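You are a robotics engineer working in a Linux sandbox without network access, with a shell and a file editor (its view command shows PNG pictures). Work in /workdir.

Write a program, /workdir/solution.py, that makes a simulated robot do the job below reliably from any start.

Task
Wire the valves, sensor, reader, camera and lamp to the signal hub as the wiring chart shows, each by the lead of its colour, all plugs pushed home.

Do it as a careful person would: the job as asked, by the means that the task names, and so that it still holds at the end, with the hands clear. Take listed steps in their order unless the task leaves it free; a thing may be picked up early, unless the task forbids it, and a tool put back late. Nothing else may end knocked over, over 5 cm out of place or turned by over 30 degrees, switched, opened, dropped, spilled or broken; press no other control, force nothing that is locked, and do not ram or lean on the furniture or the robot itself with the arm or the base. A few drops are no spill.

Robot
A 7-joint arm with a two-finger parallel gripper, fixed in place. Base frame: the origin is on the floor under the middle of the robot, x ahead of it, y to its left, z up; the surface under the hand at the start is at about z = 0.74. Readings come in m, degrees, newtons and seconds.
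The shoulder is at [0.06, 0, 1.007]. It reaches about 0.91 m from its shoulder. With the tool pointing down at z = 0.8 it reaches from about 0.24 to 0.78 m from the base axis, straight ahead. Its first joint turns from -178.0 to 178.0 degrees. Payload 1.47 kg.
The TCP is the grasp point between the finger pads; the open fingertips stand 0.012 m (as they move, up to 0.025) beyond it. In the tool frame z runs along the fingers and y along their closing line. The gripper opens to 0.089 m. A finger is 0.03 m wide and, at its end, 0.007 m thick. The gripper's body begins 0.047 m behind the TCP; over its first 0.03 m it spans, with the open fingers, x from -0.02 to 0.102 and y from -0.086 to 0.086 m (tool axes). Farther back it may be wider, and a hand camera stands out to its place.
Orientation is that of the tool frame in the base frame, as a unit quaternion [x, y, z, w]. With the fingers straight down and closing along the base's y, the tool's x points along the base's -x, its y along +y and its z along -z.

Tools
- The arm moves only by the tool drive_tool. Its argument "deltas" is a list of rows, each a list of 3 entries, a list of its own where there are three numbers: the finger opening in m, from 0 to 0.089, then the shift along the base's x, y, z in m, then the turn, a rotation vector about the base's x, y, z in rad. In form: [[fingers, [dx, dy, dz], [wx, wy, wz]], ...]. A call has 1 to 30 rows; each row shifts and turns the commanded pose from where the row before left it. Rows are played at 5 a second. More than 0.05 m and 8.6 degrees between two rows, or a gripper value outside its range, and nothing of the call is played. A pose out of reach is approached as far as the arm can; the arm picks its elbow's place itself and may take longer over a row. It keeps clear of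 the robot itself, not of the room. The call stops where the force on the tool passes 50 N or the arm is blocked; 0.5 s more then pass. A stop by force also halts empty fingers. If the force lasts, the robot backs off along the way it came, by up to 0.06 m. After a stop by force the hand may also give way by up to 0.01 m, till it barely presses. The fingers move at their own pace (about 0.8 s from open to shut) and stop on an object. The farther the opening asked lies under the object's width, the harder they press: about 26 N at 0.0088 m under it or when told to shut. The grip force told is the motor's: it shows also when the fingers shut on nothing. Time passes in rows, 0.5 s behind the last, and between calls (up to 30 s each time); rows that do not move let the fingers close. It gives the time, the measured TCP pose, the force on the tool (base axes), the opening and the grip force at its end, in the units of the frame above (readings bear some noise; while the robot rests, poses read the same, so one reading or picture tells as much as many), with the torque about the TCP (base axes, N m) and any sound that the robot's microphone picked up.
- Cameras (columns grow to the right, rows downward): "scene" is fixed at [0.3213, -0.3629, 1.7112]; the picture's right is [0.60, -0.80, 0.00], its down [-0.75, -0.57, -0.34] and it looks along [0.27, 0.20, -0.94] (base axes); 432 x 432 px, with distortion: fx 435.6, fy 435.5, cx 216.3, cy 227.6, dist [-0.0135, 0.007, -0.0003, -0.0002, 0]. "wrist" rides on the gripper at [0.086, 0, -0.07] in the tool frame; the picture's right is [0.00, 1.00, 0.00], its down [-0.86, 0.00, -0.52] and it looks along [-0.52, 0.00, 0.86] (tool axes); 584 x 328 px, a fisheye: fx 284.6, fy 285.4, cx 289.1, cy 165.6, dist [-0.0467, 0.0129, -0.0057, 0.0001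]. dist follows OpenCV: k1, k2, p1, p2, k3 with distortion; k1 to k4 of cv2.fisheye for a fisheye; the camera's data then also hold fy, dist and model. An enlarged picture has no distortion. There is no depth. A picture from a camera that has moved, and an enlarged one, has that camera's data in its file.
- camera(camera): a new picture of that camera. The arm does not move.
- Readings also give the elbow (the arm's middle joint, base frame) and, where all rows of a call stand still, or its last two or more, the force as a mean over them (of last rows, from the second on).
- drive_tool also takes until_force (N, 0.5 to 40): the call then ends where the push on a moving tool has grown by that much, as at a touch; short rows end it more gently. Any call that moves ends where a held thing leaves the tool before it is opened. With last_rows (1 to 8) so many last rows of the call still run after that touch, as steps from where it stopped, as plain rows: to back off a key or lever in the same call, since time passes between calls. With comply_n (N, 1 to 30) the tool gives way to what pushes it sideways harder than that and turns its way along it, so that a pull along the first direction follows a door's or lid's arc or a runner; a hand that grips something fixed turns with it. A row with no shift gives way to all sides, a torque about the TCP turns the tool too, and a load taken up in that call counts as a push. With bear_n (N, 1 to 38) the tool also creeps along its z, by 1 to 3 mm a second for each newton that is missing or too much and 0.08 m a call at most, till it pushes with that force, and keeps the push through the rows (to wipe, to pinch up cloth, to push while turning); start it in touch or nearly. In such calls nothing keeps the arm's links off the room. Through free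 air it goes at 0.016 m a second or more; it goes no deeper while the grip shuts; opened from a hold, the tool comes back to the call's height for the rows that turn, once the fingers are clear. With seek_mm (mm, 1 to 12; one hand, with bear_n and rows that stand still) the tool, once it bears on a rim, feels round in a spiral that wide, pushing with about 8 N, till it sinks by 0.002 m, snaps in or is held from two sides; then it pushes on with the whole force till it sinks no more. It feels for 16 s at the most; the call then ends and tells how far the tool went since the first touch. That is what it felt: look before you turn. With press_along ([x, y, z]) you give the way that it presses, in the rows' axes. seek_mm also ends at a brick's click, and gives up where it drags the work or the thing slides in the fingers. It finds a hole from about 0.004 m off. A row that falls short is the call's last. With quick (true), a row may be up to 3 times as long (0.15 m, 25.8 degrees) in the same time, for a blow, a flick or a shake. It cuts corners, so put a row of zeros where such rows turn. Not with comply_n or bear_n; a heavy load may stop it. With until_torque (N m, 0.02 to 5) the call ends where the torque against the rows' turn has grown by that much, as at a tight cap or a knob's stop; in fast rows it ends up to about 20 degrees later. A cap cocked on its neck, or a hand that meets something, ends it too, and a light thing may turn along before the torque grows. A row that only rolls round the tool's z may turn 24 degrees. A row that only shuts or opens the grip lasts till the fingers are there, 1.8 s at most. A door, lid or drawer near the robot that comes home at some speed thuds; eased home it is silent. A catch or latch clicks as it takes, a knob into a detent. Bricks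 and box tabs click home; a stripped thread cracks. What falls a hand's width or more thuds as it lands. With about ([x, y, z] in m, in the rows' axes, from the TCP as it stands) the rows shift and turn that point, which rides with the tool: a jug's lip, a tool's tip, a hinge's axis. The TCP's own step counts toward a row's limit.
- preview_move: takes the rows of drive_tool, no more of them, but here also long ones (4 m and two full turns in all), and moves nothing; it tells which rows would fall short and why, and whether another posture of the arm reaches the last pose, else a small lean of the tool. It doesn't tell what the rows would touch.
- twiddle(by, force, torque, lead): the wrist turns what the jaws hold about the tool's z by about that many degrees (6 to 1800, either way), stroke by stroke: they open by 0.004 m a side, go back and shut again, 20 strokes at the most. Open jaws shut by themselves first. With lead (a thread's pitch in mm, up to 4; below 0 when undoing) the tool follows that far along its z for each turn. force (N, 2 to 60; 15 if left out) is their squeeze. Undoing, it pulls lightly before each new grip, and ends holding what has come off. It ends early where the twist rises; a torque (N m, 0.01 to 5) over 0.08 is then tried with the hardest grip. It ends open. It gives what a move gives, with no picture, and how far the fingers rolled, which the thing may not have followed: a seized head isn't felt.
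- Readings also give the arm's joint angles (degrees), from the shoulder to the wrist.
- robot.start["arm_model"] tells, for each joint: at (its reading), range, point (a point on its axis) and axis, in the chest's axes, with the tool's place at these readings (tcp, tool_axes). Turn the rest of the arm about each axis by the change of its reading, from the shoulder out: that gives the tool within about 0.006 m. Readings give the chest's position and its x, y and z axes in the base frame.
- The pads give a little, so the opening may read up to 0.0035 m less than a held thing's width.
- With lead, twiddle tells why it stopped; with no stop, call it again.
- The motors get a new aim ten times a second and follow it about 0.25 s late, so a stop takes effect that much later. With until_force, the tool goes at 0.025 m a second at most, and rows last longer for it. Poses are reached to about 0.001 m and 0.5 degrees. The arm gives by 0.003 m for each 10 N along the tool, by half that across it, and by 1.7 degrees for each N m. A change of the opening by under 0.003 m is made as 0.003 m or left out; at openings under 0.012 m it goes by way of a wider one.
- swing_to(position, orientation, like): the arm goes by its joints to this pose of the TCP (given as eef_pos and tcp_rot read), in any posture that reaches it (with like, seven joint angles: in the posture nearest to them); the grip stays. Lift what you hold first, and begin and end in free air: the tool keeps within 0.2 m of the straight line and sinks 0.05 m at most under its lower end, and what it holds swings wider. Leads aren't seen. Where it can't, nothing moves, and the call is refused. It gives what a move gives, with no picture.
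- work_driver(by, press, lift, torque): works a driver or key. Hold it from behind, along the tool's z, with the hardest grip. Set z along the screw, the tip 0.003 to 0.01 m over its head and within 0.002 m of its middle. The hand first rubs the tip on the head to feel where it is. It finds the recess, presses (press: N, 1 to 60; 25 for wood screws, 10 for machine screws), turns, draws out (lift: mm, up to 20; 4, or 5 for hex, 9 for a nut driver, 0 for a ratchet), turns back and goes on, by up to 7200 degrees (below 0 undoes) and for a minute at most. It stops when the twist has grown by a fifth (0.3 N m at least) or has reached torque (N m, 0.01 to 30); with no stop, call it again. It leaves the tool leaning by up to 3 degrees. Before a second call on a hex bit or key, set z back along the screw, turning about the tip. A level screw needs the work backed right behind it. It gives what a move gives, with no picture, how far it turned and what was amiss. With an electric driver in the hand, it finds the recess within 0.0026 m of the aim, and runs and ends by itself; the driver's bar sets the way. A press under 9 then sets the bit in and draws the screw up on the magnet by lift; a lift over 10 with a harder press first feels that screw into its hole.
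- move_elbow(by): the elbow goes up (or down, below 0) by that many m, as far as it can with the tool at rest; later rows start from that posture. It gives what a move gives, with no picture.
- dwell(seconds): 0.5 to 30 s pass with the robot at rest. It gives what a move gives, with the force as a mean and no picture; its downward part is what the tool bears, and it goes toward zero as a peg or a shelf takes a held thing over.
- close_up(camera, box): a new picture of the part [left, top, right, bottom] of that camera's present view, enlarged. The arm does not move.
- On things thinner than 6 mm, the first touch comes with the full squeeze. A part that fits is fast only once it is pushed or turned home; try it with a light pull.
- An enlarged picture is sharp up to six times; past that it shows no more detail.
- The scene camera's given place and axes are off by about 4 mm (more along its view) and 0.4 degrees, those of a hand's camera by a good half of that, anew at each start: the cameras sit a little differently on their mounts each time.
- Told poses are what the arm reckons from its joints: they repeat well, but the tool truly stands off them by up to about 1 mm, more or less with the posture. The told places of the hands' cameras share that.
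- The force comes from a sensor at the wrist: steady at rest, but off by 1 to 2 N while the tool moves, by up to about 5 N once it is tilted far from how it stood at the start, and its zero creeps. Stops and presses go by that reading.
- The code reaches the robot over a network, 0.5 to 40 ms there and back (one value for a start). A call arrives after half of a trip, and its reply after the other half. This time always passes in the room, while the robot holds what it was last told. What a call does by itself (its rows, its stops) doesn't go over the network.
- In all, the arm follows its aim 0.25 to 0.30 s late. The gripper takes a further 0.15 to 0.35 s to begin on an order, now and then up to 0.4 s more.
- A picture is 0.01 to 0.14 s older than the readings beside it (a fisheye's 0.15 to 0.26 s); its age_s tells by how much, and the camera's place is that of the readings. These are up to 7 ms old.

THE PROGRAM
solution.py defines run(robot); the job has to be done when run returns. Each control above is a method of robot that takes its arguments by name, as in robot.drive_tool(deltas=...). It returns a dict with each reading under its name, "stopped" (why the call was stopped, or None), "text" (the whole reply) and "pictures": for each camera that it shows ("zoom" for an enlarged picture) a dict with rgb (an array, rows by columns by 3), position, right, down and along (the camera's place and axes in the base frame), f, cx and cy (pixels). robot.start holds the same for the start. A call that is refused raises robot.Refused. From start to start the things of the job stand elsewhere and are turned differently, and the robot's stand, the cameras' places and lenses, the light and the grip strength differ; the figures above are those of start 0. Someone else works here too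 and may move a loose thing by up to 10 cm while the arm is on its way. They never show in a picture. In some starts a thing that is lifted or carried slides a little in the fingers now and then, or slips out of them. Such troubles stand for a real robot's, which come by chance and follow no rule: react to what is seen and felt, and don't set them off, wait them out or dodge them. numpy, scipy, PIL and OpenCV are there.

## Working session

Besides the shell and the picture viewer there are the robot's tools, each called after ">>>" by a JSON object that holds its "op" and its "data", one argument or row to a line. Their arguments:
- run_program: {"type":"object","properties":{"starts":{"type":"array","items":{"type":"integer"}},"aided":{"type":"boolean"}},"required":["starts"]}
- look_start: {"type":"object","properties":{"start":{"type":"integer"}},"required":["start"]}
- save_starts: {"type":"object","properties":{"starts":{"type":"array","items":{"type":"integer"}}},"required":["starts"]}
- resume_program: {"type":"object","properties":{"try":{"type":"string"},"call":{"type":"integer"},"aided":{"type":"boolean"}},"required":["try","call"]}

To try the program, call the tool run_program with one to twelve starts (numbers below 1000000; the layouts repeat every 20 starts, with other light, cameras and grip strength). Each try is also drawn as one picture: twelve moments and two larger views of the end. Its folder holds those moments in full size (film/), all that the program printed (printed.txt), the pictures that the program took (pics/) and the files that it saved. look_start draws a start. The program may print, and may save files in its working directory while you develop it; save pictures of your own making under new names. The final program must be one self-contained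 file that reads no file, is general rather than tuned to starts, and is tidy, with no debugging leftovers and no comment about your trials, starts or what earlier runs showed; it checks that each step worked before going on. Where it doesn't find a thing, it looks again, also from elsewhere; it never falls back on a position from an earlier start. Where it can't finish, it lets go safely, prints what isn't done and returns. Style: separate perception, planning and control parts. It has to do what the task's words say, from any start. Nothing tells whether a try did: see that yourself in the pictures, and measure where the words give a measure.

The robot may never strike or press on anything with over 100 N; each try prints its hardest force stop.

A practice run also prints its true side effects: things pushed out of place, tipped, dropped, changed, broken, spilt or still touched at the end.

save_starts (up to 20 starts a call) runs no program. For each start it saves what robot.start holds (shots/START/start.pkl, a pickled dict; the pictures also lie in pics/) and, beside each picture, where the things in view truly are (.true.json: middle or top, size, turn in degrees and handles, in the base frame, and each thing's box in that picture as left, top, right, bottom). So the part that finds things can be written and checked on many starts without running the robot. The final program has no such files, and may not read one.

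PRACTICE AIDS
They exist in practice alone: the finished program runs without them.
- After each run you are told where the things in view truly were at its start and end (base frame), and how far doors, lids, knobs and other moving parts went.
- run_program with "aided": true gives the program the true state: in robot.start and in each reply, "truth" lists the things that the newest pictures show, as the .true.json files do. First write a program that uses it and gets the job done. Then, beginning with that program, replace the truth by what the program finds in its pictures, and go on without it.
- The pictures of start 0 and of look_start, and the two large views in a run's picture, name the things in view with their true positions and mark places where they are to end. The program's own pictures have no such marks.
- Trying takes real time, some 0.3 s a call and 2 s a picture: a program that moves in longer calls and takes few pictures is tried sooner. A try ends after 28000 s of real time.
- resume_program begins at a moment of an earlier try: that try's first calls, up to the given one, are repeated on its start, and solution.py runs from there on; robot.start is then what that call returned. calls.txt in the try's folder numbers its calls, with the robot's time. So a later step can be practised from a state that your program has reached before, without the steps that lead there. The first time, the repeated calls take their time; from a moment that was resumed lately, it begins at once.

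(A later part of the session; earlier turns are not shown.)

```bash
cd /workdir; cat src/40_plugs.py src/50_plan.py
```

```text
# ======================================================================================
# Perception: the plugs
# ======================================================================================

MAP_STEP = 0.001
FINGERS_RISE = 0.11
SHADED_RIM = 0.0001


def freedom(shifts, turns):
    """How far a plug may be from a guess, along and about its own axes, as the columns of a matrix."""
    return np.diag([*shifts, *np.radians(turns)])


ON_TABLE = freedom((0.004, 0.004, 0.0), (0.0, 0.0, 10.0))
ON_CORDS = freedom((0.004, 0.004, 0.004), (4.0, 6.0, 10.0))
IN_SOCKET = freedom((0.004, 0.001, 0.0005), (1.0, 3.0, 3.0))


@functools.cache
def plug_parts(width):
    """A plug's body, boot and first bit of cord, each as points whose convex hull it is."""
    a, b = grid(*[np.linspace(0, np.pi / 2, 6)] * 2).T
    corner = BODY_ROUNDING * np.stack([np.cos(a) * np.cos(b), np.cos(a) * np.sin(b), np.sin(a)], -1)
    core = np.array([BODY_LENGTH, width, BODY_HEIGHT]) / 2 - BODY_ROUNDING - SHADED_RIM
    body = (grid(*[(-1, 1)] * 3)[:, None] * (core + corner)).reshape(-1, 3) - [BODY_LENGTH / 2, 0, 0]
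    angles = np.linspace(0, 2 * np.pi, 24, endpoint=False)

    def ring(back, radius):
        return np.stack([np.full_like(angles, -back), radius * np.cos(angles), radius * np.sin(angles)], -1)

    boot = np.vstack([ring(BODY_LENGTH, BOOT_RADII[0]), ring(PLUG_LENGTH, BOOT_RADII[1])])
    return body, boot, np.vstack([ring(PLUG_LENGTH, CORD_RADIUS), ring(PLUG_LENGTH + 0.008, CORD_RADIUS)])


class TableMap:
    """A view laid flat on the table, at the height of a lying plug's axis, and the colours in it."""

    def __init__(self, view, rail):
        self.view, self.rail = view, rail
        self.plane = rail.pose @ shift(z=BODY_HEIGHT / 2 - SOCKET_HEIGHT)
        self.camera = (invert(self.plane) @ view.pose)[:3, 3]
        self.corner = np.array([self.camera[1] + 0.35, 0.08])
        across, ahead = (self.corner[i] - np.arange(0, size, MAP_STEP) for i, size in enumerate((0.7, 0.52)))
        y, x = np.meshgrid(across, ahead)
        pixels = view.project(apply(self.plane, np.stack([x, y, np.zeros_like(x)], -1)))
        low, high = rail.ends
        housings = (x > -0.007) & (y > low - 0.03) & (y < high + 0.03)
        rise = (pixels[..., 1] - view.centre[1]) / view.focal[1]
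        self.seen = np.float32(view.shows(pixels) & ~housings & (rise < FINGERS_RISE))
        rgb = sample(view.rgb, pixels)
        table = np.median(rgb[self.seen > 0], axis=0) + 1
        self.rgb = rgb * (table.mean() / table)
        self.likeness = {name: like * self.seen for name, like in colour_likeness(self.rgb, 0.06 / MAP_STEP).items()}

    def cords(self):
        """The likenesses, but with black only in thin lines, which shadows do not make."""
        grey = self.rgb.mean(-1)
        thin = ramp(grey / (cv2.morphologyEx(grey, cv2.MORPH_CLOSE, disc(9)) + 1), 0.72, 0.55)
        return {**self.likeness, "black": cv2.morphologyEx(thin * self.likeness["black"], cv2.MORPH_OPEN, disc(3))}

    def cells(self, points):
        """Where in the map points show, as (column, row)."""
        local = apply(invert(self.plane), points)
        flat = self.camera + (local - self.camera) * self.camera[2] / (self.camera[2] - local[..., 2:])
        return (self.corner - flat[..., [1, 0]]) / MAP_STEP

    def pose_at(self, cell, yaw):
        y, x = self.corner - np.asarray(cell) * MAP_STEP
        return self.plane @ level((x, y, 0.0), yaw)

    def pattern(self, cell, yaw, width, radius=42):
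        """Weights for a plug with its body's middle at a cell: positive on it, negative around it."""
        pose = self.pose_at(cell, yaw) @ shift(BODY_LENGTH / 2)
        body, boot, cord = masks = np.zeros((3, 2 * radius + 1, 2 * radius + 1), np.uint8)
        for mask, part in zip(masks, plug_parts(width)):
            corners = np.int32(16 * (self.cells(apply(pose, part)) - cell + radius))
            cv2.fillConvexPoly(mask, cv2.convexHull(corners), 1, shift=4)
        whole = body | boot | cord
        inside = cv2.erode(whole, disc(3)) * (1.0 + 2.0 * (1 - body))
        around = cv2.dilate(body | boot, disc(11)) & ~cv2.dilate(whole, disc(3))
        return np.float32(inside / inside.sum() - around / around.sum())

    def find_plugs(self, colour, width):
        """The plugs of a colour as (score, pose), the clearest first. Other cords may lie over them."""
        crossing = cv2.dilate(np.max([self.cords[other] for other in COLOURS if other != colour], axis=0), disc(3))
        like = self.likeness[colour]
        like = np.maximum(like, crossing * cv2.morphologyEx(like, cv2.MORPH_CLOSE, disc(9)))
        labels, _ = ndimage.label(cv2.morphologyEx(np.uint8(like > 0.4), cv2.MORPH_OPEN, disc(9)))
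        padded = np.pad(like, 60)
        found = []
        for rows, columns in ndimage.find_objects(labels):
            if max(rows.stop - rows.start, columns.stop - columns.start) > 110:
                continue
            middle = np.array([columns.start + columns.stop, rows.start + rows.stop]) // 2
            patch = padded[rows.start + 8:rows.stop + 112, columns.start + 8:columns.stop + 112]
            yaws = np.arange(-180, 180, 6)
            scores = np.array([cv2.matchTemplate(patch, self.pattern(middle, yaw, width), cv2.TM_CCORR) for yaw in yaws])
            best = scores.max(0)
            for row, column in np.argwhere((best == cv2.dilate(best, disc(11))) & (best > 0.45)):
                cell = (columns.start - 10 + column, rows.start - 10 + row)
                pose = self.pose_at(cell, yaws[scores[:, row, column].argmax()])
                found.append((best[row, column], pose @ shift(BODY_LENGTH / 2)))
        plugs = []
        for score, pose in sorted(found, key=lambda entry: -entry[0]):
            if all(apart(pose, other) > SAME_PLUG for _, other in plugs):
                plugs.append((score, pose))
        return plugs

    def loose_plugs(self, lead, least_score):
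        """A lead's plugs that show clearly enough, but for those that are in a socket."""
        seated = [self.pose_at(self.cells(apply(socket.pose, (-BODY_LENGTH / 2, 0.0, 0.0))), 0.0) @ shift(BODY_LENGTH / 2)
                  for socket in lead.sockets if socket.filled]
        found = self.find_plugs(lead.colour, lead.kind.width) if lead.open_sockets else []
        return [pose for score, pose in found if score > least_score and all(apart(pose, other) > 0.018 for other in seated)]


def outline(view, pose, width):
    """Points of the plug, in its own frame, that lie on its outline in a view, and the normals there."""
    parts = plug_parts(width)
    flats = [np.float32(view.project(apply(pose, part))) for part in parts]
    hulls = [cv2.convexHull(flat, returnPoints=False)[:, 0] for flat in flats]
    spacing = 0.0007 * view.scale(pose)
    points, normals = [], []
    for i in (0, 1):
        ring = np.append(hulls[i], hulls[i][0])
        lengths = np.append(0, np.cumsum(np.linalg.norm(np.diff(flats[i][ring], axis=0), axis=1)))
        marks = np.arange(0, lengths[-1], spacing)
        spots, pixels = (np.stack([np.interp(marks, lengths, axis) for axis in data[ring].T], -1)
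                         for data in (parts[i], flats[i]))
        tangents = np.roll(pixels, -1, 0) - np.roll(pixels, 1, 0)
        clear = [all(cv2.pointPolygonTest(flats[j][hulls[j]], tuple(pixel), True) < -spacing
                     for j in range(3) if j != i) for pixel in pixels]
        points.append(spots[clear])
        normals.append((tangents[:, ::-1] * [1, -1] / np.linalg.norm(tangents, axis=1)[:, None])[clear])
    return np.vstack(points), np.vstack(normals)


def find_edges(view, colour, pixels, normals, reach):
    """Along each normal, the strongest edge within reach pixels at which the colour ends, and its strength."""
    steps = np.arange(-np.ceil(reach) - 3, np.ceil(reach) + 3.1, 0.5)
    profiles = sample(view.smooth, pixels[:, None] + normals[:, None] * steps[:, None])
    slope = np.gradient(np.sqrt(profiles), axis=1)[:, 6:-6]
    size = np.linalg.norm(slope, axis=2)
    brighter = slope.sum(2) > 0
    if colour in HUES:
        like = hue_likeness(profiles)[colour]
        inside, outside = like[:, :-12], like[:, 12:]
        strength = size * np.maximum(inside - outside, np.where(brighter, 0.05, 0.6 * inside))
    else:
        strength = size * np.where(brighter, 1.0, 0.5)
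    best = np.clip(strength.argmax(1), 1, size.shape[1] - 2)
    before, peak, after = (size[np.arange(len(best)), best + i] for i in (-1, 0, 1))
    between = np.clip((after - before) / np.maximum(4 * peak - 2 * (before + after), 1e-6), -1, 1)
    offsets = steps[6:-6][best] + 0.5 * between
    return pixels + normals * offsets[:, None], strength.max(1) * view.shows(pixels)


def fit_plug(views, guess, lead, leeway, start=np.zeros(6)):
    """The plug's pose that fits its outline in the views, and the share of the outline that is borne out.
    leeway is a freedom; start is where in it the search begins."""
    change = np.array(start, float)
    for reach in (0.003, 0.002, 0.0012, 0.0008, 0.0005, 0.0005):
        pose = guess @ nudge(leeway @ change)
        slopes, misses, trust = [], [], []
        for view in views:
            points, normals = outline(view, pose, lead.kind.width)
            scale = view.scale(pose)
            pixels = view.project(apply(pose, points))
            edges, strength = find_edges(view, lead.colour, pixels, normals, max(reach * scale, 1.5))
            moved = [view.project(apply(guess @ nudge(leeway @ (change + 0.01 * axis)), points)) for axis in np.eye(6)]
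            slopes.append((((moved - pixels) * normals).sum(-1) / (0.01 * scale)).T)
            misses.append(((edges - pixels) * normals).sum(-1) / scale)
            trust.append(ramp(strength, 0.03, 0.2))
        slopes, misses, trust = map(np.concatenate, (slopes, misses, trust))
        step = np.zeros(6)
        for _ in range(6):
            tolerance = 0.3 * reach
            weights = trust / (1 + ((misses - slopes @ step) / tolerance) ** 2) / (3 * tolerance) ** 2
            normal = slopes.T @ (slopes * weights[:, None]) + np.eye(6)
            step = np.linalg.solve(normal, slopes.T @ (weights * misses) - change)
        change += step
    return guess @ nudge(leeway @ change), float(np.mean(trust * (np.abs(misses - slopes @ step) < 0.0003)))


def best_fit(fits):
    """The fit that is borne out best; the first is the likeliest, and is given up only for a clearly better one."""
    best = max(fits, key=lambda fit: fit[1])
    return best if best[1] > 1.15 * fits[0][1] else fits[0]


def fit_lying_plug(views, guess, lead, rail):
    """fit_plug for a loose plug: flat on the table, unless the views agree that it lies on something.
    The guess is flat and comes from the first view."""
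    plug, share = fit_plug(views, guess, lead, ON_CORDS)
    if share < 0.5:
        ray = views[0].pose[:3, 3] - guess[:3, 3]
        raised = [frame(ray * rise / ray[2]) @ guess for rise in (0.005, 0.010, 0.016, 0.024, 0.032, 0.040)]
        plug, share = best_fit([(plug, share), *(fit_plug(views, pose, lead, ON_CORDS) for pose in raised)])
    ends = apply(plug, [(0.0, 0.0, 0.0), (-BODY_LENGTH, 0.0, 0.0)])[:, 2] - BODY_HEIGHT / 2 - rail.table
    if ends.max() > 0.0032:
        return plug, share
    return fit_plug(views[-1:], rail.lying(plug), lead, ON_TABLE)


def fit_held_plug(view, guess, lead, touched):
    """fit_plug for a plug that may have slid or tipped between the fingers. One picture hardly tells how far
    away it is, so that stays as guessed; after its tip has touched a housing, its place lengthwise stays instead."""
    sight = invert(guess)[:3] @ view.pose[:, 3] + [BODY_LENGTH / 2, 0.0, 0.0]
    slant = 0.0 if touched else np.degrees(np.arctan2(sight[2], -sight[0]))
    leeway = freedom((0.0006, 0.001, 0.003), (0.3, 4.0, 0.3))
    leeway[:3] = turn("y", slant)[:3, :3] @ leeway[:3]
    leeway[2, 4] = -0.02 * leeway[4, 4]
    starts = [(0, 0, slip, 0, tip, 0) for slip, tip in itertools.product((0, -1, 1, -2, 2), (0, -3, 3))]
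    return best_fit([fit_plug([view], guess, lead, leeway, start) for start in starts])


def fit_seated_plug(view, mouth, lead):
    """fit_plug for a plug in a socket, which may stand out of it."""
    fits = [fit_plug([view], mouth, lead, IN_SOCKET, (-out, 0, 0, 0, 0, 0)) for out in (0.0, 0.75, 1.5, 2.25)]
    return max(fits, key=lambda fit: fit[1])


def clutter_at(maps, points, colours, unseen=0.0):
    """How surely something lies or hangs at each point: all maps that show it must show the same colour."""
    readings = []
    for table_map in maps:
        cells = table_map.cells(points)[None]
        likeness = np.array([sample(table_map.cords[colour], cells)[0] for colour in colours])
        readings.append(np.where(sample(table_map.seen, cells)[0] > 0.99, likeness, np.nan))
    return np.nan_to_num(np.fmin.reduce(readings), nan=unseen).max(0)


# ======================================================================================
# Planning: postures and grips
# ======================================================================================

ELBOW_RIGHT = (-85, 65, 85, 120, -80, 55, -130)
ELBOW_LEFT = (85, 65, -85, 120, 80, 55, 130)
TWIST_LIMIT = 27.0
OVER_TABLE = 0.0018
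OVER_CORDS = 0.0048
HANGING = 0.011
BEST_LEAN = 17.0
BODY_GRIPS = (0.0195, 0.025, 0.030, 0.035)
TOW_GRIPS = (0.004, 0.012, 0.020, 0.028, 0.037, 0.049, 0.055)
GAPS = (0.006, 0.0035, 0.0018)
RELEASE_GAP = 0.008


@dataclass
class Grip:
    """The tool's pose around a plug, the opening to come down with, the thickness that the fingers
    should shut on, and how bad the choice is."""
    tool: np.ndarray
    opening: float
    thickness: float
    cost: float


def block(low, high, step):
    return grid(*[np.linspace(a, b, int(np.ceil((b - a) / step)) + 1) for a, b in zip(low, high)])


@functools.cache
def gripper_points(opening):
    """Points that fill the gripper, in the tool's frame."""
    inner = opening / 2
    half = np.vstack([
        block((-FINGER_HALF_WIDTH, inner, 0.016), (FINGER_HALF_WIDTH, inner + 0.007, FINGER_REACH), 0.005),
        block((-FINGER_HALF_WIDTH, inner, -0.015), (FINGER_HALF_WIDTH, inner + 0.012, 0.016), 0.007),
        block((-0.012, inner, -0.030), (0.012, inner + 0.026, -0.015), 0.013),
        block((-0.020, 0.0, -0.047), (0.020, 0.065, -0.030), 0.02),
        block((-0.028, 0.0, -0.120), (0.028, 0.050, -0.047), 0.028),
        block((-0.058, 0.0, -0.120), (-0.030, 0.018, -0.080), 0.02),
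        block((0.070, 0.0, -0.100), (0.107, 0.045, -0.067), 0.04)])
    return np.vstack([half, half * [1, -1, 1]])


def plug_boxes(pose, width):
    """A plug as obstacles, each a frame with a low and a high corner."""
    half, boot = BODY_HEIGHT / 2, BOOT_RADII[0] - 0.001
    return [(pose, (-BODY_LENGTH, -width / 2, -half), (0.0, width / 2, half)),
            (pose, (-PLUG_LENGTH, -boot, -boot), (-BODY_LENGTH, boot, boot))]


def rail_boxes(rail, but=None):
    """The housings, what may stand on the devices, the chart behind them and the plugs that are in."""
    floor = rail.pose @ shift(z=-SOCKET_HEIGHT)
    low, high = rail.ends
    boxes = [(floor, (0.0, low - 0.02, 0.0), (0.2, high + 0.02, HOUSING_HEIGHT)),
             (floor, (0.065, low, 0.0), (0.3, high, 0.2))]
    boxes += [(socket.pose, (0.008, -0.035, 0.0), (0.1, 0.035, 0.125)) for socket in rail.devices]
    for socket in rail.sockets:
        if socket.filled and socket is not but:
            boxes += plug_boxes(socket.pose, socket.kind.width)
    return boxes


def least_distance(points, boxes):
    """How near points come to the obstacles, below zero where they are inside one."""
    least, middle = np.inf, frame(points.mean(0))
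    for pose, low, high in boxes:
        if distance(pose, middle) < 0.15 + np.linalg.norm(np.subtract(high, low)):
            local = apply(invert(pose), points)
            least = min(least, np.maximum(low - local, local - high).max(1).min())
    return least


def clearance(tool, opening, boxes):
    return least_distance(apply(tool, gripper_points(round(opening, 4))), boxes)


def least_lean(point):
    """The lean that the arm needs to get the tool out to a place."""
    return float(np.interp(np.hypot(point[0], point[1]), (0.75, 0.84), (0.0, 20.0)))


def in_reach(tool):
    outward = np.degrees(np.arcsin(tool[:2, 2] @ tool[:2, 3] / np.linalg.norm(tool[:2, 3])))
    return np.linalg.norm(tool[:2, 3]) < 0.755 + 0.0045 * outward


def room_to_turn(posture, tools):
    """How many degrees the last joint has to spare at the worst of these poses."""
    twists = [wrapped(bearing(tool[:3, 3]) - yaw_of(tool @ turn("z", 90)) + 90) for tool in tools]
    return TWIST_LIMIT + (min(twists) if posture is ELBOW_RIGHT else -max(twists))


def choose_posture(tools, present):
    """The side for the elbow that leaves the last joint room for all these poses."""
    if present is not None and room_to_turn(present, tools) > 5:
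        return present
    return max((ELBOW_RIGHT, ELBOW_LEFT), key=lambda posture: room_to_turn(posture, tools))


def tool_around(plug, floor, back, lean, side=0.0):
    """The tool with its fingertips on both sides of a plug, their middle this far back from its front,
    their lowest corner no lower than floor."""
    underside = apply(plug, [-min(back, BODY_LENGTH), 0, 0])[2] - BODY_HEIGHT / 2
    height = max(floor, underside + 0.0005) + FINGER_HALF_WIDTH * np.sin(np.radians(lean)) - plug[2, 3]
    return flattened(plug) @ shift(-back, side, height) @ leaning(lean) @ shift(z=-FINGER_REACH)


def contact_share(tool, plug):
    """How much of the flat of the plug's side the pads cover."""
    flat = BODY_HEIGHT / 2 - BODY_ROUNDING
    side = block((BODY_ROUNDING - BODY_LENGTH, 0, -flat), (-BODY_ROUNDING, 0, flat), 0.001)
    local = apply(invert(tool) @ plug, side)
    return float(np.mean((np.abs(local[:, 0]) < FINGER_HALF_WIDTH) & (local[:, 2] < FINGER_REACH - 0.001)))


def thickness_at(back, width):
    """What the fingers shut on when their middle is this far back from a plug's front."""
    on_boot = back - FINGER_HALF_WIDTH - BODY_LENGTH
    return width if on_boot < 0 else 2 * float(np.interp(on_boot, (0, BOOT_LENGTH), BOOT_RADII))


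def seated_grip(plug, lead):
    """The grip on a plug that is in a socket."""
    tool = tool_around(plug, plug[2, 3] - BODY_HEIGHT / 2 + OVER_TABLE, 0.021, BEST_LEAN)
    return Grip(tool, lead.kind.width + RELEASE_GAP, lead.kind.width, 0.0)


class Surroundings:
    """A step's plug and what is around it: solid things as boxes, cords as clutter in the maps."""

    def __init__(self, step, rail, boxes, maps):
        self.step, self.plug, self.lead, self.rail, self.boxes = step, step.plug, step.lead, rail, boxes
        ground = level((*self.plug[:2, 3], rail.table), yaw_of(self.plug))
        points = grid(np.arange(-0.085, 0.025, 0.002), np.arange(-0.032, 0.0321, 0.001), np.arange(0.002, 0.045, 0.002))
        x, y, z = points.T
        parts = np.array_split(apply(ground, points), 4)
        clutter = {colour: np.concatenate([clutter_at(maps, part, [colour]) for part in parts]) for colour in COLOURS}
        clutter[self.lead.colour] *= np.abs(y) > np.where(x > -BODY_LENGTH - 0.004, self.lead.kind.width / 2, 0.005) + 0.003
        above = (x > -0.055) & (x < 0.0) & (np.abs(y) < self.lead.kind.width / 2 + 0.013) & (z > HANGING)
        self.hanging = {colour: min(amount[above].sum() / 40, 1.0) for colour, amount in clutter.items()}
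        clutter = np.max(list(clutter.values()), axis=0)
        self.points, self.clutter = points[clutter > 0.1], clutter[clutter > 0.1]

    def cords(self, back, lean, right, left):
        """How much cord lies on the table, and how much hangs above it, where the fingers come down
        between right and left of the plug's axis; each from 0 to 1."""
        x, y, z = self.points.T
        swept = (np.abs(x + back + z * np.tan(np.radians(lean))) < FINGER_HALF_WIDTH + 0.002) & (y > -right) & (y < left)
        return (min(self.clutter[swept & (z < 0.003)].sum() / 12, 1.0),
                min(self.clutter[swept & (z > HANGING)].sum() / 40, 1.0))

    def grips(self, back, lean):
        """The ways to come down around the plug at one place and lean. What was tried before costs more."""
        thickness = thickness_at(back, self.lead.kind.width)
        for left, right, height in itertools.product(GAPS, GAPS, (OVER_TABLE, OVER_CORDS)):
            tool = tool_around(self.plug, self.rail.table + height, back, lean, (left - right) / 2)
            opening = thickness + left + right
            room = clearance(tool, opening, self.boxes)
            if room > 0.0 and in_reach(tool):
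                lying, hanging = self.cords(back, lean, *(thickness / 2 + gap + 0.007 for gap in (right, left)))
                tried = sum(np.exp(-distance(tool, grip.tool) / 0.01) for grip in self.step.socket.grips)
                cost = (0.0005 / min(left, right, room + 0.0005) + 0.0001 / max(left, right) + 1.5 * hanging
                        + (0.8 if height == OVER_TABLE else 0.1) * lying + 0.5 * tried)
                yield Grip(tool, opening, thickness, cost)


def plan_grip(around):
    """The best grip by which a plug can be taken and pushed into its socket, or None."""
    plug, socket, grips = around.plug, around.step.socket, []
    fixed = rail_boxes(around.rail, but=socket)
    for back, lean in itertools.product(BODY_GRIPS, (5, 10, 15, 20, 25)):
        tool = tool_around(plug, around.rail.table + OVER_TABLE, back, lean)
        seated = socket.pose @ invert(plug) @ tool
        if (not in_reach(seated) or room_to_turn(choose_posture([tool, seated], None), [tool, seated]) < 0
                or clearance(seated, around.lead.kind.width + RELEASE_GAP, fixed) < 0.002):
            continue
        for grip in around.grips(back, lean):
            share = contact_share(grip.tool, plug)
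            grip.cost += 1.2 * max(0.5 - share, 0.0) + 0.015 * abs(lean - BEST_LEAN)
            if share > 0.15:
                grips.append(grip)
    return min(grips, key=lambda grip: grip.cost, default=None)


def plan_tow(around):
    """The best grip for dragging a plug out into the open, by its body or its boot, or None."""
    grips = []
    for back, lean in itertools.product(TOW_GRIPS, (0, 7, 14)):
        for grip in around.grips(back, lean):
            on_boot = grip.thickness < around.lead.kind.width
            corner = apply(grip.tool, (-FINGER_HALF_WIDTH, 0.0, FINGER_REACH))[2] - around.plug[2, 3]
            grip.cost += 0.15 + 60 * max(corner + 0.002, 0.0) if on_boot else 0.0
            if on_boot or contact_share(grip.tool, around.plug) > 0.12:
                grips.append(grip)
    return min(grips, key=lambda grip: grip.cost, default=None)
```

```bash
cd /workdir; cat src/55_order.py; cd dev; python over.py 013_start18
```

```text
# ======================================================================================
# Planning: the order of the plugs
# ======================================================================================

LIKELY_COVERED = 0.25


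def bend_between(seated, other):
    """Where the middle of a cord lies, seen from above, when its plugs have two poses: it makes a V."""
    first, second = (apply(pose, (-PLUG_LENGTH, 0.0, 0.0))[:2] for pose in (seated, other))
    span = np.linalg.norm(second - first) + 1e-6
    away = (second - first)[::-1] * [-1, 1] / span
    away *= -np.sign(away @ seated[:2, 0])
    return (first + second) / 2 + away * np.sqrt(max(CORD_LEG ** 2 - span ** 2 / 4, 0.0))


def hanging_cord(seated, drift):
    """Points along a plug in a socket and its cord, which drifts aside at an angle, and how unsure each is."""
    t = np.linspace(0, 1, 30)[:, None]
    cord = 2 * t * (1 - t) * [-0.05, 0.0, 0.0] + t ** 2 * apply(turn("z", drift), (-CORD_LEG, 0.0, 0.0))
    points = np.vstack([np.outer(np.linspace(0, -PLUG_LENGTH, 8), [1, 0, 0]), cord - [PLUG_LENGTH, 0, 0]])
    return apply(seated, points), 0.002 + 0.08 * np.append(np.zeros(8), np.linalg.norm(cord, axis=1))


def cord_from(socket, lead, loose=None):
    """The cord that hangs from a socket while the lead's other plug lies loose at a pose, or else is in too."""
    other = next(end.pose for end in lead.sockets if end is not socket) if loose is None else loose
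    bend = apply(invert(socket.pose @ shift(-PLUG_LENGTH)), (*bend_between(socket.pose, other), 0.0))
    limit = 90 if loose is None else 18
    return hanging_cord(socket.pose, np.clip(bearing(-bend), -limit, limit))


def present_cords(leads):
    """The cord that hangs from each filled socket, by lead and socket."""
    return {(lead, socket): cord_from(socket, lead, next(iter(lead.last_seen), None))
            for lead in leads for socket in lead.sockets if socket.filled}


def cover(cords, plug, width):
    """How likely cords are to be in the way of the fingers at a plug, or to be lifted with it."""
    chances = [0.0]
    for points, spread in cords:
        x, y, _ = apply(invert(flattened(plug)), points).T
        beside = ndtr(-np.maximum(np.abs(x + 0.025) - 0.021, np.abs(y) - width / 2 - 0.012) / spread)
        behind = ndtr((0.008 - np.abs(y)) / spread) * ramp(x, -0.12, -0.06) * (x < 0)
        chances.append(np.max(beside + 0.25 * behind))
    return float(max(chances))


def worst_cover(leads, step, hanging):
    """The lead and the filled socket whose cord most likely hangs over a step's plug, or None.
    hanging tells how much of each colour was seen there."""
    chances = {(lead, socket): cover([cord], step.plug, step.lead.kind.width) + 0.5 * hanging.get(lead.colour, 0.0)
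               - distance(socket.pose, step.plug) for (lead, socket), cord in present_cords(leads).items()}
    worst = max(chances, key=chances.get, default=None)
    return worst if worst and chances[worst] > 0.15 else None


def crosses(cords, start, end):
    """Whether the straight way of a plug between two poses meets any of the cords."""
    way = [frame(share * (end[:3, 3] - start[:3, 3])) @ start for share in np.linspace(0.3, 1.0, 6)]
    return any(cover(cords, plug, 0.0) > 0.4 for plug in way)


def awkwardness(plug, socket):
    """How near the last joint comes to its stop on the way from a plug to a socket, from 0 to 1."""
    tools = [flattened(plug) @ leaning(BEST_LEAN), socket.pose @ leaning(BEST_LEAN)]
    return float(ramp(room_to_turn(choose_posture(tools, None), tools), 12.0, -8.0))


def steps_of(leads, rail):
    """What is left to do. A lead's left plug belongs to its left socket."""
    return [Step(lead, plug, socket) for lead in leads for plug, socket in
            zip(sorted(lead.last_seen, key=lambda plug: -rail.along(plug)), lead.open_sockets)]


class Plan:
    """Steps in the order in which the fewest cords come to hang over loose plugs, and the cost of that order."""

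    def __init__(self, steps, hand_place):
        self.mates = {a: b for a, b in itertools.permutations(steps, 2) if a.lead is b.lead}
        self.cords, self.harm, self.rest = map(functools.cache, (self.cords, self.harm, self.rest))

        def urge(option):
            cost, (first, *_) = option
            return cost + 0.05 * distance(first.plug, hand_place) + 0.3 * first.socket.setbacks

        self.cost, self.steps = min((self.starting(step, frozenset(steps)) for step in steps), key=urge, default=(0.0, ()))

    def is_first(self, step, left):
        return self.mates.get(step) in left

    def cords(self, step, first):
        """The lead's cords after a step, which may be the first or the second for that lead."""
        if first:
            return [cord_from(step.socket, step.lead, self.mates[step].plug)]
        return [cord_from(socket, step.lead) for socket in step.lead.sockets]

    def lying(self, step, first):
        """How a plug lies at its turn: a lead's second plug swings round when the first is carried off."""
        if first or step not in self.mates:
            return step.plug
        middle = apply(step.plug, (-BODY_LENGTH / 2, 0.0, 0.0))
        bend = bend_between(self.mates[step].socket.pose, step.plug)
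        swing = wrapped(bearing(middle[:2] - bend) - yaw_of(step.plug))
        return level(middle, yaw_of(step.plug) + 0.75 * swing) @ shift(BODY_LENGTH / 2)

    def harm(self, step, first, other, other_first):
        """How likely a step is to cover another step's plug, and what that and a hemmed in socket cost."""
        cords, width = self.cords(step, first), other.lead.kind.width
        chance = cover(cords, self.lying(other, other_first), width)
        cost = min(chance, LIKELY_COVERED) + 0.1 * chance
        if other.lead is step.lead:
            return chance, cost + 0.6 * awkwardness(self.lying(other, other_first), other.socket)
        return chance, cost + 0.08 * cover(cords, other.socket.pose @ shift(-0.03), width)

    def harms(self, step, left):
        return {other: self.harm(step, self.is_first(step, left), other, self.is_first(other, left)) for other in left}

    def starting(self, step, steps):
        """The cost and the order of the best way to do some steps that begins with one of them."""
        left = steps - {step}
        cost, order = self.rest(left)
        return sum(cost for _, cost in self.harms(step, left).values()) + 0.98 * cost, (step, *order)

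    def rest(self, steps):
        return min((self.starting(step, steps) for step in steps), key=lambda option: option[0], default=(0.0, ()))

    def threatened(self):
        """The step whose plug has to be moved aside before the first is done, or None."""
        chances = {other: chance - 0.3 * other.socket.tows - 0.1 * other.socket.setbacks
                   for other, (chance, _) in self.harms(self.steps[0], frozenset(self.steps[1:])).items()}
        worst = max(chances, key=chances.get, default=None)
        return worst if worst and chances[worst] > LIKELY_COVERED else None

    def next_cords(self):
        return self.cords(self.steps[0], self.steps[0] in self.mates)


def plan_spot(step, others, grip, cords, boxes, table_map, posture):
    """Where to lay a step's plug down: near by, with room for the fingers on both sides, out of the way
    of some cords, and so that it and the other steps cover each other least. It will point away from
    its own cord's middle."""
    lead, rail = step.lead, table_map.rail
    hold, bend = invert(flattened(step.plug)) @ grip.tool, apply(step.plug, (-PLUG_LENGTH - CORD_LEG, 0.0, 0.0))
    foreign = [colour for colour in COLOURS if colour != lead.colour]
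    under = block((-0.045, -0.011, 0.0), (0.012, 0.011, 0.0), 0.003)
    beside = block((-0.040, -0.024, 0.0), (0.0, 0.024, 0.0), 0.003)
    seated = [socket for socket in lead.sockets if socket.filled and socket is not step.socket]
    mate = next((other.plug for other in others if other.lead is lead),
                next(socket.pose for socket in lead.sockets if socket is not step.socket))
    side = 1 if step.socket is lead.sockets[0] else -1

    def cost_of(spot):
        clutter = sum(clutter_at([table_map], apply(spot, zone), foreign, 0.3).mean() for zone in (under, beside))
        covered = cover(cords, spot, lead.kind.width + 0.008)
        own = [hanging_cord(spot, 0.0)] + [cord_from(socket, lead, spot) for socket in seated]
        covering = sum(cover(own, other.plug, other.lead.kind.width) for other in others)
        move = (invert(step.plug) @ spot)[:2, 3]
        crossed = side * (rail.along(spot) - rail.along(mate)) < 0
        return (4 * clutter + 2 * covered + covering + awkwardness(spot, step.socket) + crossed
                + 3 * np.linalg.norm(move) + 3 * max(-move[0], 0.0) + (np.linalg.norm(move) < 0.015))

    def feasible(spot):
        tool = spot @ hold
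        return (distance(spot, mate) < 0.3 and in_reach(tool) and room_to_turn(posture, [tool]) > 0
                and clearance(tool, grip.opening, boxes) > 0.001
                and least_distance(apply(spot, np.vstack([under, beside])), boxes) > 0.005)

    places = grid(np.arange(-0.04, -0.17, -0.02), rail.along(step.plug) + np.arange(-0.12, 0.121, 0.006),
                  [BODY_HEIGHT / 2 - SOCKET_HEIGHT])
    best = []
    for spot in sorted((level(place, bearing(place - bend)) for place in apply(rail.pose, places)), key=cost_of):
        if len(best) < 12 and all(distance(spot, other) > 0.015 for other in best) and feasible(spot):
            best.append(spot)
    if not best:
        raise Trouble(f"there is no free place for the {lead.colour} plug")
    return min(best, key=lambda spot: cost_of(spot) + 3 * Plan([Step(lead, spot, step.socket), *others], spot).cost)


===== 013_start18
 ~ ~ ~ SCAN AUDIT
#31 169s greD [625,-427,746 y23] g0.34 t0.10 IN <snap> seek -0.8/9
#58 263s blaD* [622,-218,746 y-12] t0.10 TOW(671,-212 y-8)
#74 322s purH6 [648,-286,746 y-0] g0.32 t0.10 IN <snap> -0.5/9
#101 403s greH5* [605,-379,746 y24] t0.10 TOW(611,-409 y15)
#119 475s blaH4 [633,-167,746 y-14] g0.17 t0.10 IN <snap> -0.6/10
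#146 555s yelH3 [643,-92,746 y-2] g0.17 t0.10 IN <snap> seek 0.3/10
#174 639s redH2 [629,-2,746 y4] g0.18 t0.10 IN <snap> -0.1/9
#203 724s redD* [626,55,746 y30] t0.10 TOW(610,73 y37)
#219 763s yelD [648,-38,746 y7] g0.34 t0.10 IN <snap> -0.2/8
#246 858s bluH1 [662,92,746 y-5] hang-red0.5 g0.17 t0.10 IN <snap> -0.4/8
#275 939s blaD [690,-218,746 y-1] hang-purple1.0 g0.67 t0.18 IN !a finger came down on something beside black plug.
#289 977s redD* [610,78,746 y50] t0.12 TOW(570,174 y70)
#305 1038s bluD [667,149,746 y32] g0.34 t0.10 IN <snap> 0.2/10
#333 1148s redD [577,175,746 y80] g0.34 t0.10 IN <snap> -0.1/9
#361 1268s greH5* [639,-356,746 y42] t0.17 TOW(611,-398 y38)
#377 1320s greH5* [623,-358,746 y50] t0.29 TOW(611,-394 y45)
#394 1374s purD [650,-342,746 y-20] g0.40 t0.10 IN <snap> -0.8/9
#421 1459s blaD [691,-219,746 y-2] hang-purple1.0 hang-black0.3 g1.06 t0.44 IN !a finger came down on something beside black plug.
#433 1493s blaD* [691,-219,746 y-2] hang-purple1.0 t0.52 TOW(671,-339 y-33)
#450 1546s greH5 [616,-370,746 y53] hang-purple1.0 g0.60 t0.35 IN <snap> seek 0.0/8
#478 1676s blaD !black plug is not where it seemed to be. !black plug cannot be taken as it lies. SCAN AUDIT AUDIT -1.9/9 2.7/8 RESEAT:purD <pop> <snap> -0.4/10 8.4/3 3.5/2 1.1/10 RESEAT:purH6 <pop> <snap> 0.6/10 0.0/8 0.0/10 0.8/9 0.1/8 0.0/9 -0.2/8 -0.2/10 -0.1/9
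#558 1874s blaD !black plug is not where it seemed to be. UNPLUG:purH6(671,-352 y-31) <pop>
#577 1948s purH6 !purple plug is not where it seemed to be. !purple plug cannot be taken as it lies. SCAN AUDIT
#587 1972s purH6 !purple plug is not where it seemed to be. !purple plug cannot be taken as it lies. SCAN AUDIT
#597 1998s purH6 !purple plug is not where it seemed to be. !purple plug cannot be taken as it lies. SCAN AUDIT
#607 2023s purH6 !purple plug is not where it seemed to be. !purple plug cannot be taken as it lies. SCAN AUDIT
#617 2048s blaD [686,-330,746 y-33] hang-blue0.4 g0.94 t0.30 IN !a finger came down on something beside black plug.
#629 2080s purH6 !purple plug is not where it seemed to be. !purple plug cannot be taken as it lies. SCAN AUDIT
#639 2105s blaD [685,-329,750 y-32] hang-blue0.8 g0.80 t0.35 IN seek touch seek 8.1/3 3.2/3 !black plug does not show home in black lead's device. SCAN AUDIT
#687 2292s purH6 ~ [597,-390,750 y-89] hang-green1.0 hang-purple1.0 g0.22 t0.10 IN !fingers did not shut on purple plug alone.
#703 2358s blaD ~ [701,-319,746 y-18] hang-blue1.0 hang-black0.3 g0.86 t0.44 IN <snap> seek -0.4/10 AUDIT -1.6/9 1.4/9 RESEAT:purD <pop> <snap> 0.1/10 -0.3/10 0.2/0 1.5/0 0.1/9 1.1/10 RESEAT:blaH4 <pop> <snap> -0.7/10 0.9/9 0.4/9 0.2/9 0.4/9 0.0/10 0.0/9
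Traceback (most recent call last):
SystemError: time limit
END 2644 s real
```

```bash
cd /workdir/dev; cat part.sh; cat pics.py | head -30; ./part.sh 013_start18 58 74 230; ./part.sh 013_start18 275 289 230
```

```text
#!/bin/bash
# part.sh run from to [width]
awk -v a=$2 -v b=$3 '/^    #[0-9]+ /{n=substr($1,2)+0} n>=a && n<=b' /workdir/runs/$1/printed.txt | sed -e 's/, \[0.00[0-9]0, 0.00[0-9]*, 0.00[0-9]*, [0-9.]*, [0-9.]*, [0-9.]*\].* = / = /' -e 's/ cpu[0-9.]*$//' -e 's/ p-\?0.0 r-\?0.0//g' -e 's/ j\[[^]]*\]//' -e 's/drive_tool //' -e 's/ [0-9.]*s t=[0-9.]*//' -e 's/^    //' -e "s/{} //" | cut -c1-${4:-200}
import sys,cv2,numpy as np
# pics.py size cols run:n,n,n run:n ...
S,C=int(sys.argv[1]),int(sys.argv[2]); ims=[]
for a in sys.argv[3:]:
    r,ns=a.split(':')
    for n in ns.split(','):
        im=cv2.imread(f'/workdir/runs/{r}/p{int(n):04d}.png'); im=np.clip(255*(im/255.)**.75,0,255).astype(np.uint8)
        h=im.shape[0]*S//im.shape[1]; im=cv2.resize(im,(S,h),interpolation=cv2.INTER_AREA); im=np.pad(im,((0,S-h),(0,0),(0,0)))
        cv2.putText(im,f'{r[-7:]} {n}',(3,14),0,.45,(255,0,255),1); ims.append(im)
while len(ims)%C: ims.append(ims[0]*0)
cv2.imwrite('/workdir/dev/a.png',np.vstack([np.hstack(ims[i:i+C]) for i in range(0,len(ims),C)]))
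#58 camera 0 2.0s TRUE (588,-387,747 y24 t90) (693,-450,781 y-1 t88)
  find_plugs green [[0.8976, (604.2,-379.6,746.8 y24.1)]]
  look_down = TableMap
  PLAN purH6(647,-286,0) purD(647,-338,0) blaD(621,-218,-12) greH5(604,-380,24) blaH4(632,-168,-12) yelH3(643,-92,0) redH2(629,-2,6) yelD(645,-41,0) bluH1(664,91,0) bluD(666,143,0) redD(626,49,6) c1.08 THREAT black@(620.9,-218.4,7
> make_way [black@(620.9,-218.4,746.8 y-11.9)->D, TableMap, [[<(38, 3)>, <(38,)>]]] [263s]
> inspect [black@(620.9,-218.4,746.8 y-11.9)->D] [263s]
#59 6 (575.0,-108.1,884.4 y-10.8 p-11.9 r-0.0) F[-0.04 -0.11 -0.26] o30.0 
#60 close_up 0 {'box': [100, 50, 250, 200]} 2.4s TRUE (615,-165,747 y-12 t90) (604,-215,747 y-12 t90)
#61 5 (602.3,-215.3,915.0 y-19.7 p-0.1 r0.1) F[ 0.11 -0.1  -0.02] o30.0 
#62 close_up 0 {'box': [216, 17, 366, 167]} 2.0s TRUE (615,-165,747 y-12 t90) (604,-215,747 y-12 t90)
#63 5 (597.0,-213.1,842.4 y-11.8 p-12.0 r-0.1) F[ 0.48 -0.49 -0.31] o30.0 
#64 close_up 0 {'box': [185, 0, 403, 218]} 1.8s TRUE (615,-165,747 y-12 t90) (604,-215,747 y-12 t90)
  find_plugs black [[0.9895, (632.8,-166.4,746.8 y-11.9)], [0.9666, (621.9,-217.4,746.8 y-11.9)]]
  fit_lying_plug[[pic62, pic60, pic64], (621.9,-217.4,746.8 y-11.9), black, Rail] = [(622.0,-218.7,746.8 y-12.0), 0.9423]
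  find_plugs black [[0.9895, (632.8,-166.4,746.8 y-11.9)], [0.9666, (621.9,-217.4,746.8 y-11.9)]]
  inspect = black@(622.0,-218.7,746.8 y-12.0)
  plan_tow[black@(622.0,-218.7,746.8 y-12.0)] = Grip((618.1,-217.8,765.6 y-12.0) o31.0 t19.0 c0.10)
> tow [black@(622.0,-218.7,746.8 y-12.0), Grip((618.1,-217.8,765.6 y-12.0) o31.0 t19.0 c0.10), TableMap, [[<(38, 3)>, <(38,)>]]] [279s]
  plan_spot[black@(622.0,-218.7,746.8 y-12.0)->D, [red@(625.6,48.6,746.8 y6.1)->D, red@(628.8,-2.4,746.8 y6.1)->H2, blue@(665.5,142.9,746.8 y0.1 p0.0 r = (671.3,-212.6,746.8 y-8.4)
> take [(622.0,-218.7,746.8 y-12.0), Grip((618.1,-217.8,765.6 y-12.0) o31.0 t19.0 c0.10)] [287s]
#65 3 (618.1,-217.7,820.6 y-12.1 p0.2 r-0.0) F[ 0.3 -0.1 -0.3] o30.0 
#66 7 {'until_force': 4.0} (618.0,-218.3,787.8 y-12.1 p0.1 r-0.0) F[ 0.2  0.  -0.1] o30.0 
#67 8 {'until_force': 3.0} (618.4,-216.8,765.4 y-12.1 p0.1 r-0.0) F[-0.1  0.  -0.2] o30.0 
#68 3 (618.0,-217.0,765.3 y-12.1 p0.1 r-0.0) F[ 0.02  0.08 -0.22] o19.2 
  crosses[[[<(38, 3)>, <(38,)>]], (622.0,-218.7,746.8 y-12.0), (671.3,-212.6,746.8 y-8.4)] = False
> lay [(671.3,-212.6,746.8 y-8.4), 0.0300] [299s]
#69 5 {'until_force': 6.0} (667.2,-211.8,788.2 y-8.4 p0.0 r0.2) F[ 0.  -0.1 -0.7] o19.2 
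#70 5 {'until_force': 3.0} (666.9,-212.2,765.2 y-8.4 p0.0 r0.2) F[-0.1  0.1  0.2] o19.2 
> __exit__ [None, None, None] [311s]
#71 3 (666.9,-212.2,765.2 y-8.4 p0.0 r0.2) F[ 0.02  0.06 -0.17] o26.7 
#72 5 (666.9,-212.9,830.3 y-8.4 p0.0 r0.2) F[-0.2  0.2 -0.4] o26.7 
  STATE 72 [('red', [(0, 0.0), (0, 0.0)]), ('blue', [(0, 0.0), (0, 0.0)]), ('yellow', [(0, 0.0), (0, 0.0)]), ('black', [(0, 0.0), (0, 0.0)]), ('green', [(0, 0.0), (1, -0.0008)]), ('purple', [(0, 0.0), (0, 0.0)])]
> advance [3] [314s]
  PLAN purH6(648,-285,0) purD(647,-338,0) blaD(671,-213,-8) greH5(604,-380,24) blaH4(633,-166,-12) yelH3(643,-92,0) redH2(629,-2,6) yelD(645,-41,0) bluH1(664,91,0) bluD(666,143,0) redD(626,49,6) c0.80 
> look_down [[ 0.648 -0.285  0.747]] [315s]
#73 5 (644.8,-282.4,924.2 y-23.7 p-0.4 r-0.0) F[-0.34 -0.04  0.15] o30.0 
#74 camera 0 1.7s TRUE (616,-164,747 y-15 t90) (646,-209,747 y0 t90)
  find_plugs black [[0.9941, (664.2,-207.5,746.8 y0.1)], [0.9038, (634.8,-166.8,746.8 y-11.9)]]
  look_down = TableMap
  PLAN purH6(649,-285,0) purD(649,-336,0) blaD(664,-207,0) greH5(606,-378,24) blaH4(635,-167,-12) yelH3(645,-90,0) redH2(629,-2,6) yelD(645,-41,0) bluH1(664,91,0) bluD(666,143,0) redD(626,49,6) c0.89 
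> serve [purple@(649.4,-285.5,746.8 y0.1)->H6, TableMap] [322s]
> inspect [purple@(649.4,-285.5,746.8 y0.1)->H6] [322s]
#275 camera 0 1.7s TRUE (652,139,747 y32 t90) (693,-45,781 y0 t88)
  find_plugs blue [[0.6204, (706.9,-21.0,746.8 y0.1)]]
  look_down = TableMap
  PLAN blaD(691,-218,0) greH5(639,-358,42) purD(650,-345,-24) bluD(668,144,0) redD(612,77,48) c0.60 
> serve [black@(691.3,-218.3,746.8 y0.1)->D, TableMap] [939s]
> inspect [black@(691.3,-218.3,746.8 y0.1)->D] [939s]
#276 5 (644.8,-114.6,884.2 y-10.1 p-11.8 r0.0) F[ 0.36  0.62 -1.03] o30.0 
#277 close_up 0 {'box': [100, 50, 250, 200]} 2.0s TRUE (693,-165,780 y0 t89) (672,-219,747 y-2 t90)
#278 5 (672.5,-221.1,916.3 y-18.2 p-0.3 r0.2) F[ 0.43  0.56 -0.74] o30.0 
#279 close_up 0 {'box': [216, 15, 366, 165]} 1.8s TRUE (693,-165,780 y0 t89) (672,-219,747 y-2 t90)
#280 6 (665.5,-217.5,841.4 y-0.1 p-12.0 r-0.3) F[ 0.68  0.39 -1.03] o30.0 
#281 close_up 0 {'box': [184, 0, 402, 218]} 1.6s TRUE (693,-165,780 y0 t89) (672,-219,747 y-2 t90)
  find_plugs black [[0.7409, (689.3,-216.7,746.8 y0.1)], [0.6128, (701.9,-212.4,746.8 y12.1)], [0.5601, (701.1,-162.4,746.8 y-5.9)]]
  fit_lying_plug[[pic279, pic277, pic281], (691.3,-218.3,746.8 y0.1), black, Rail] = [(690.2,-218.7,746.8 y-1.6), 0.7026]
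  find_plugs black [[0.7409, (689.3,-216.7,746.8 y0.1)], [0.6128, (701.9,-212.4,746.8 y12.1)], [0.5601, (701.1,-162.4,746.8 y-5.9)]]
  inspect = black@(690.2,-218.7,746.8 y-1.6) hang-purple1.0
  worst_cover[[red, blue, yellow, black, green, purple], black@(690.2,-218.7,746.8 y-1.6)->D, dict] = [purple, H6]
  plan_grip[black@(690.2,-218.7,746.8 y-1.6) hang-purple1.0] = Grip((651.0,-216.4,767.8 y-1.6 p-10.0 r0.0) o28.5 t19.0 c0.67)
  plan_tow[black@(690.2,-218.7,746.8 y-1.6) hang-purple1.0] = Grip((650.3,-216.4,767.2 y-1.6 p-7.0 r0.0) o28.5 t19.0 c0.18)
> plug_in [black@(690.2,-218.7,746.8 y-1.6)->D, Grip((651.0,-216.4,767.8 y-1.6 p-10.0 r0.0) o28.5 t19.0 c0.67)] [952s]
> take [(690.2,-218.7,746.8 y-1.6), Grip((651.0,-216.4,767.8 y-1.6 p-10.0 r0.0) o28.5 t19.0 c0.67)] [952s]
#282 3 (642.2,-217.3,822.6 y-1.5 p-9.8 r0.1) F[ 0.5  0.4 -0.8] o30.0 
#283 7 {'until_force': 4.0} (646.9,-216.6,789.7 y-1.5 p-9.6 r0.0) F[0.7 0.7 0.1] o30.0 
#284 8 {'until_force': 3.0} (648.7,-216.4,781.2 y-1.6 p-9.8 r-0.1) F[-1.2  1.   1. ] o30.0 stopped in row 5: the force on the tool changed by as much as was asked; the commanded pose now lies on the row's line, as far along as the
> __exit__ [type, Trouble, traceback] [960s]
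#285 5 (637.7,-215.4,844.6 y-1.5 p-9.9 r0.0) F[ 0.6  0.7 -1.4] o30.0 
Setback: a finger came down on something beside the black plug.
  STATE 285 [('red', [(0, 0.0), (1, -0.0001)]), ('blue', [(0, 0.0), (1, -0.0003)]), ('yellow', [(1, -0.0003), (1, 0.0003)]), ('black', [(1, -0.0006), (0, 0.0)]), ('green', [(0, 0.0), (1, -0.0008)]), ('purple', [(1, -0.0005), (0, 0
> advance [3] [962s]
  PLAN bluD(668,144,0) redD(612,77,48) blaD(690,-219,-2) greH5(639,-358,42) purD(650,-345,-24) c0.60 
> look_down [[0.668 0.144 0.747]] [962s]
#286 12 (657.0,144.7,924.6 y12.2 p-0.3 r-0.2) F[ 0.21  1.27 -1.02] o30.0 
#287 camera 0 1.5s TRUE (693,-165,780 y0 t89) (673,-219,747 y-2 t90)
  find_plugs black []
  look_down = TableMap
  PLAN bluD(667,146,30) redD(609,78,54) blaD(690,-219,-2) greH5(639,-358,42) purD(650,-345,-24) c0.61 THREAT red@(609.1,78.3,746.8 y54.1)->D
> look_down [[0.609 0.078 0.747]] [968s]
#288 5 (605.8,78.2,924.7 y7.3 p0.3 r0.0) F[-0.01  0.53 -1.07] o30.0 
#289 camera 0 1.6s TRUE (693,-165,780 y0 t89) (673,-219,747 y-2 t90)
  find_plugs black [[0.5727, (687.4,-233.0,746.8 y-107.9)], [0.5299, (652.4,-220.9,746.8 y-149.9)]]
  look_down = TableMap
  PLAN bluD(667,147,30) redD(611,77,48) blaD(690,-219,-2) greH5(639,-358,42) purD(650,-345,-24) c0.60 THREAT red@(611.4,76.9,746.8 y48.1)->D
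> make_way [red@(611.4,76.9,746.8 y48.1)->D, TableMap, [[<(38, 3)>, <(38,)>], [<(38, 3)>, <(38,)>]]] [977s]
> inspect [red@(611.4,76.9,746.8 y48.1)->D] [977s]
```

```bash
cd /workdir/dev; python pics.py 400 4 013_start18:279,281,425,427,482,484,581,583
```

```text
(no output)
```

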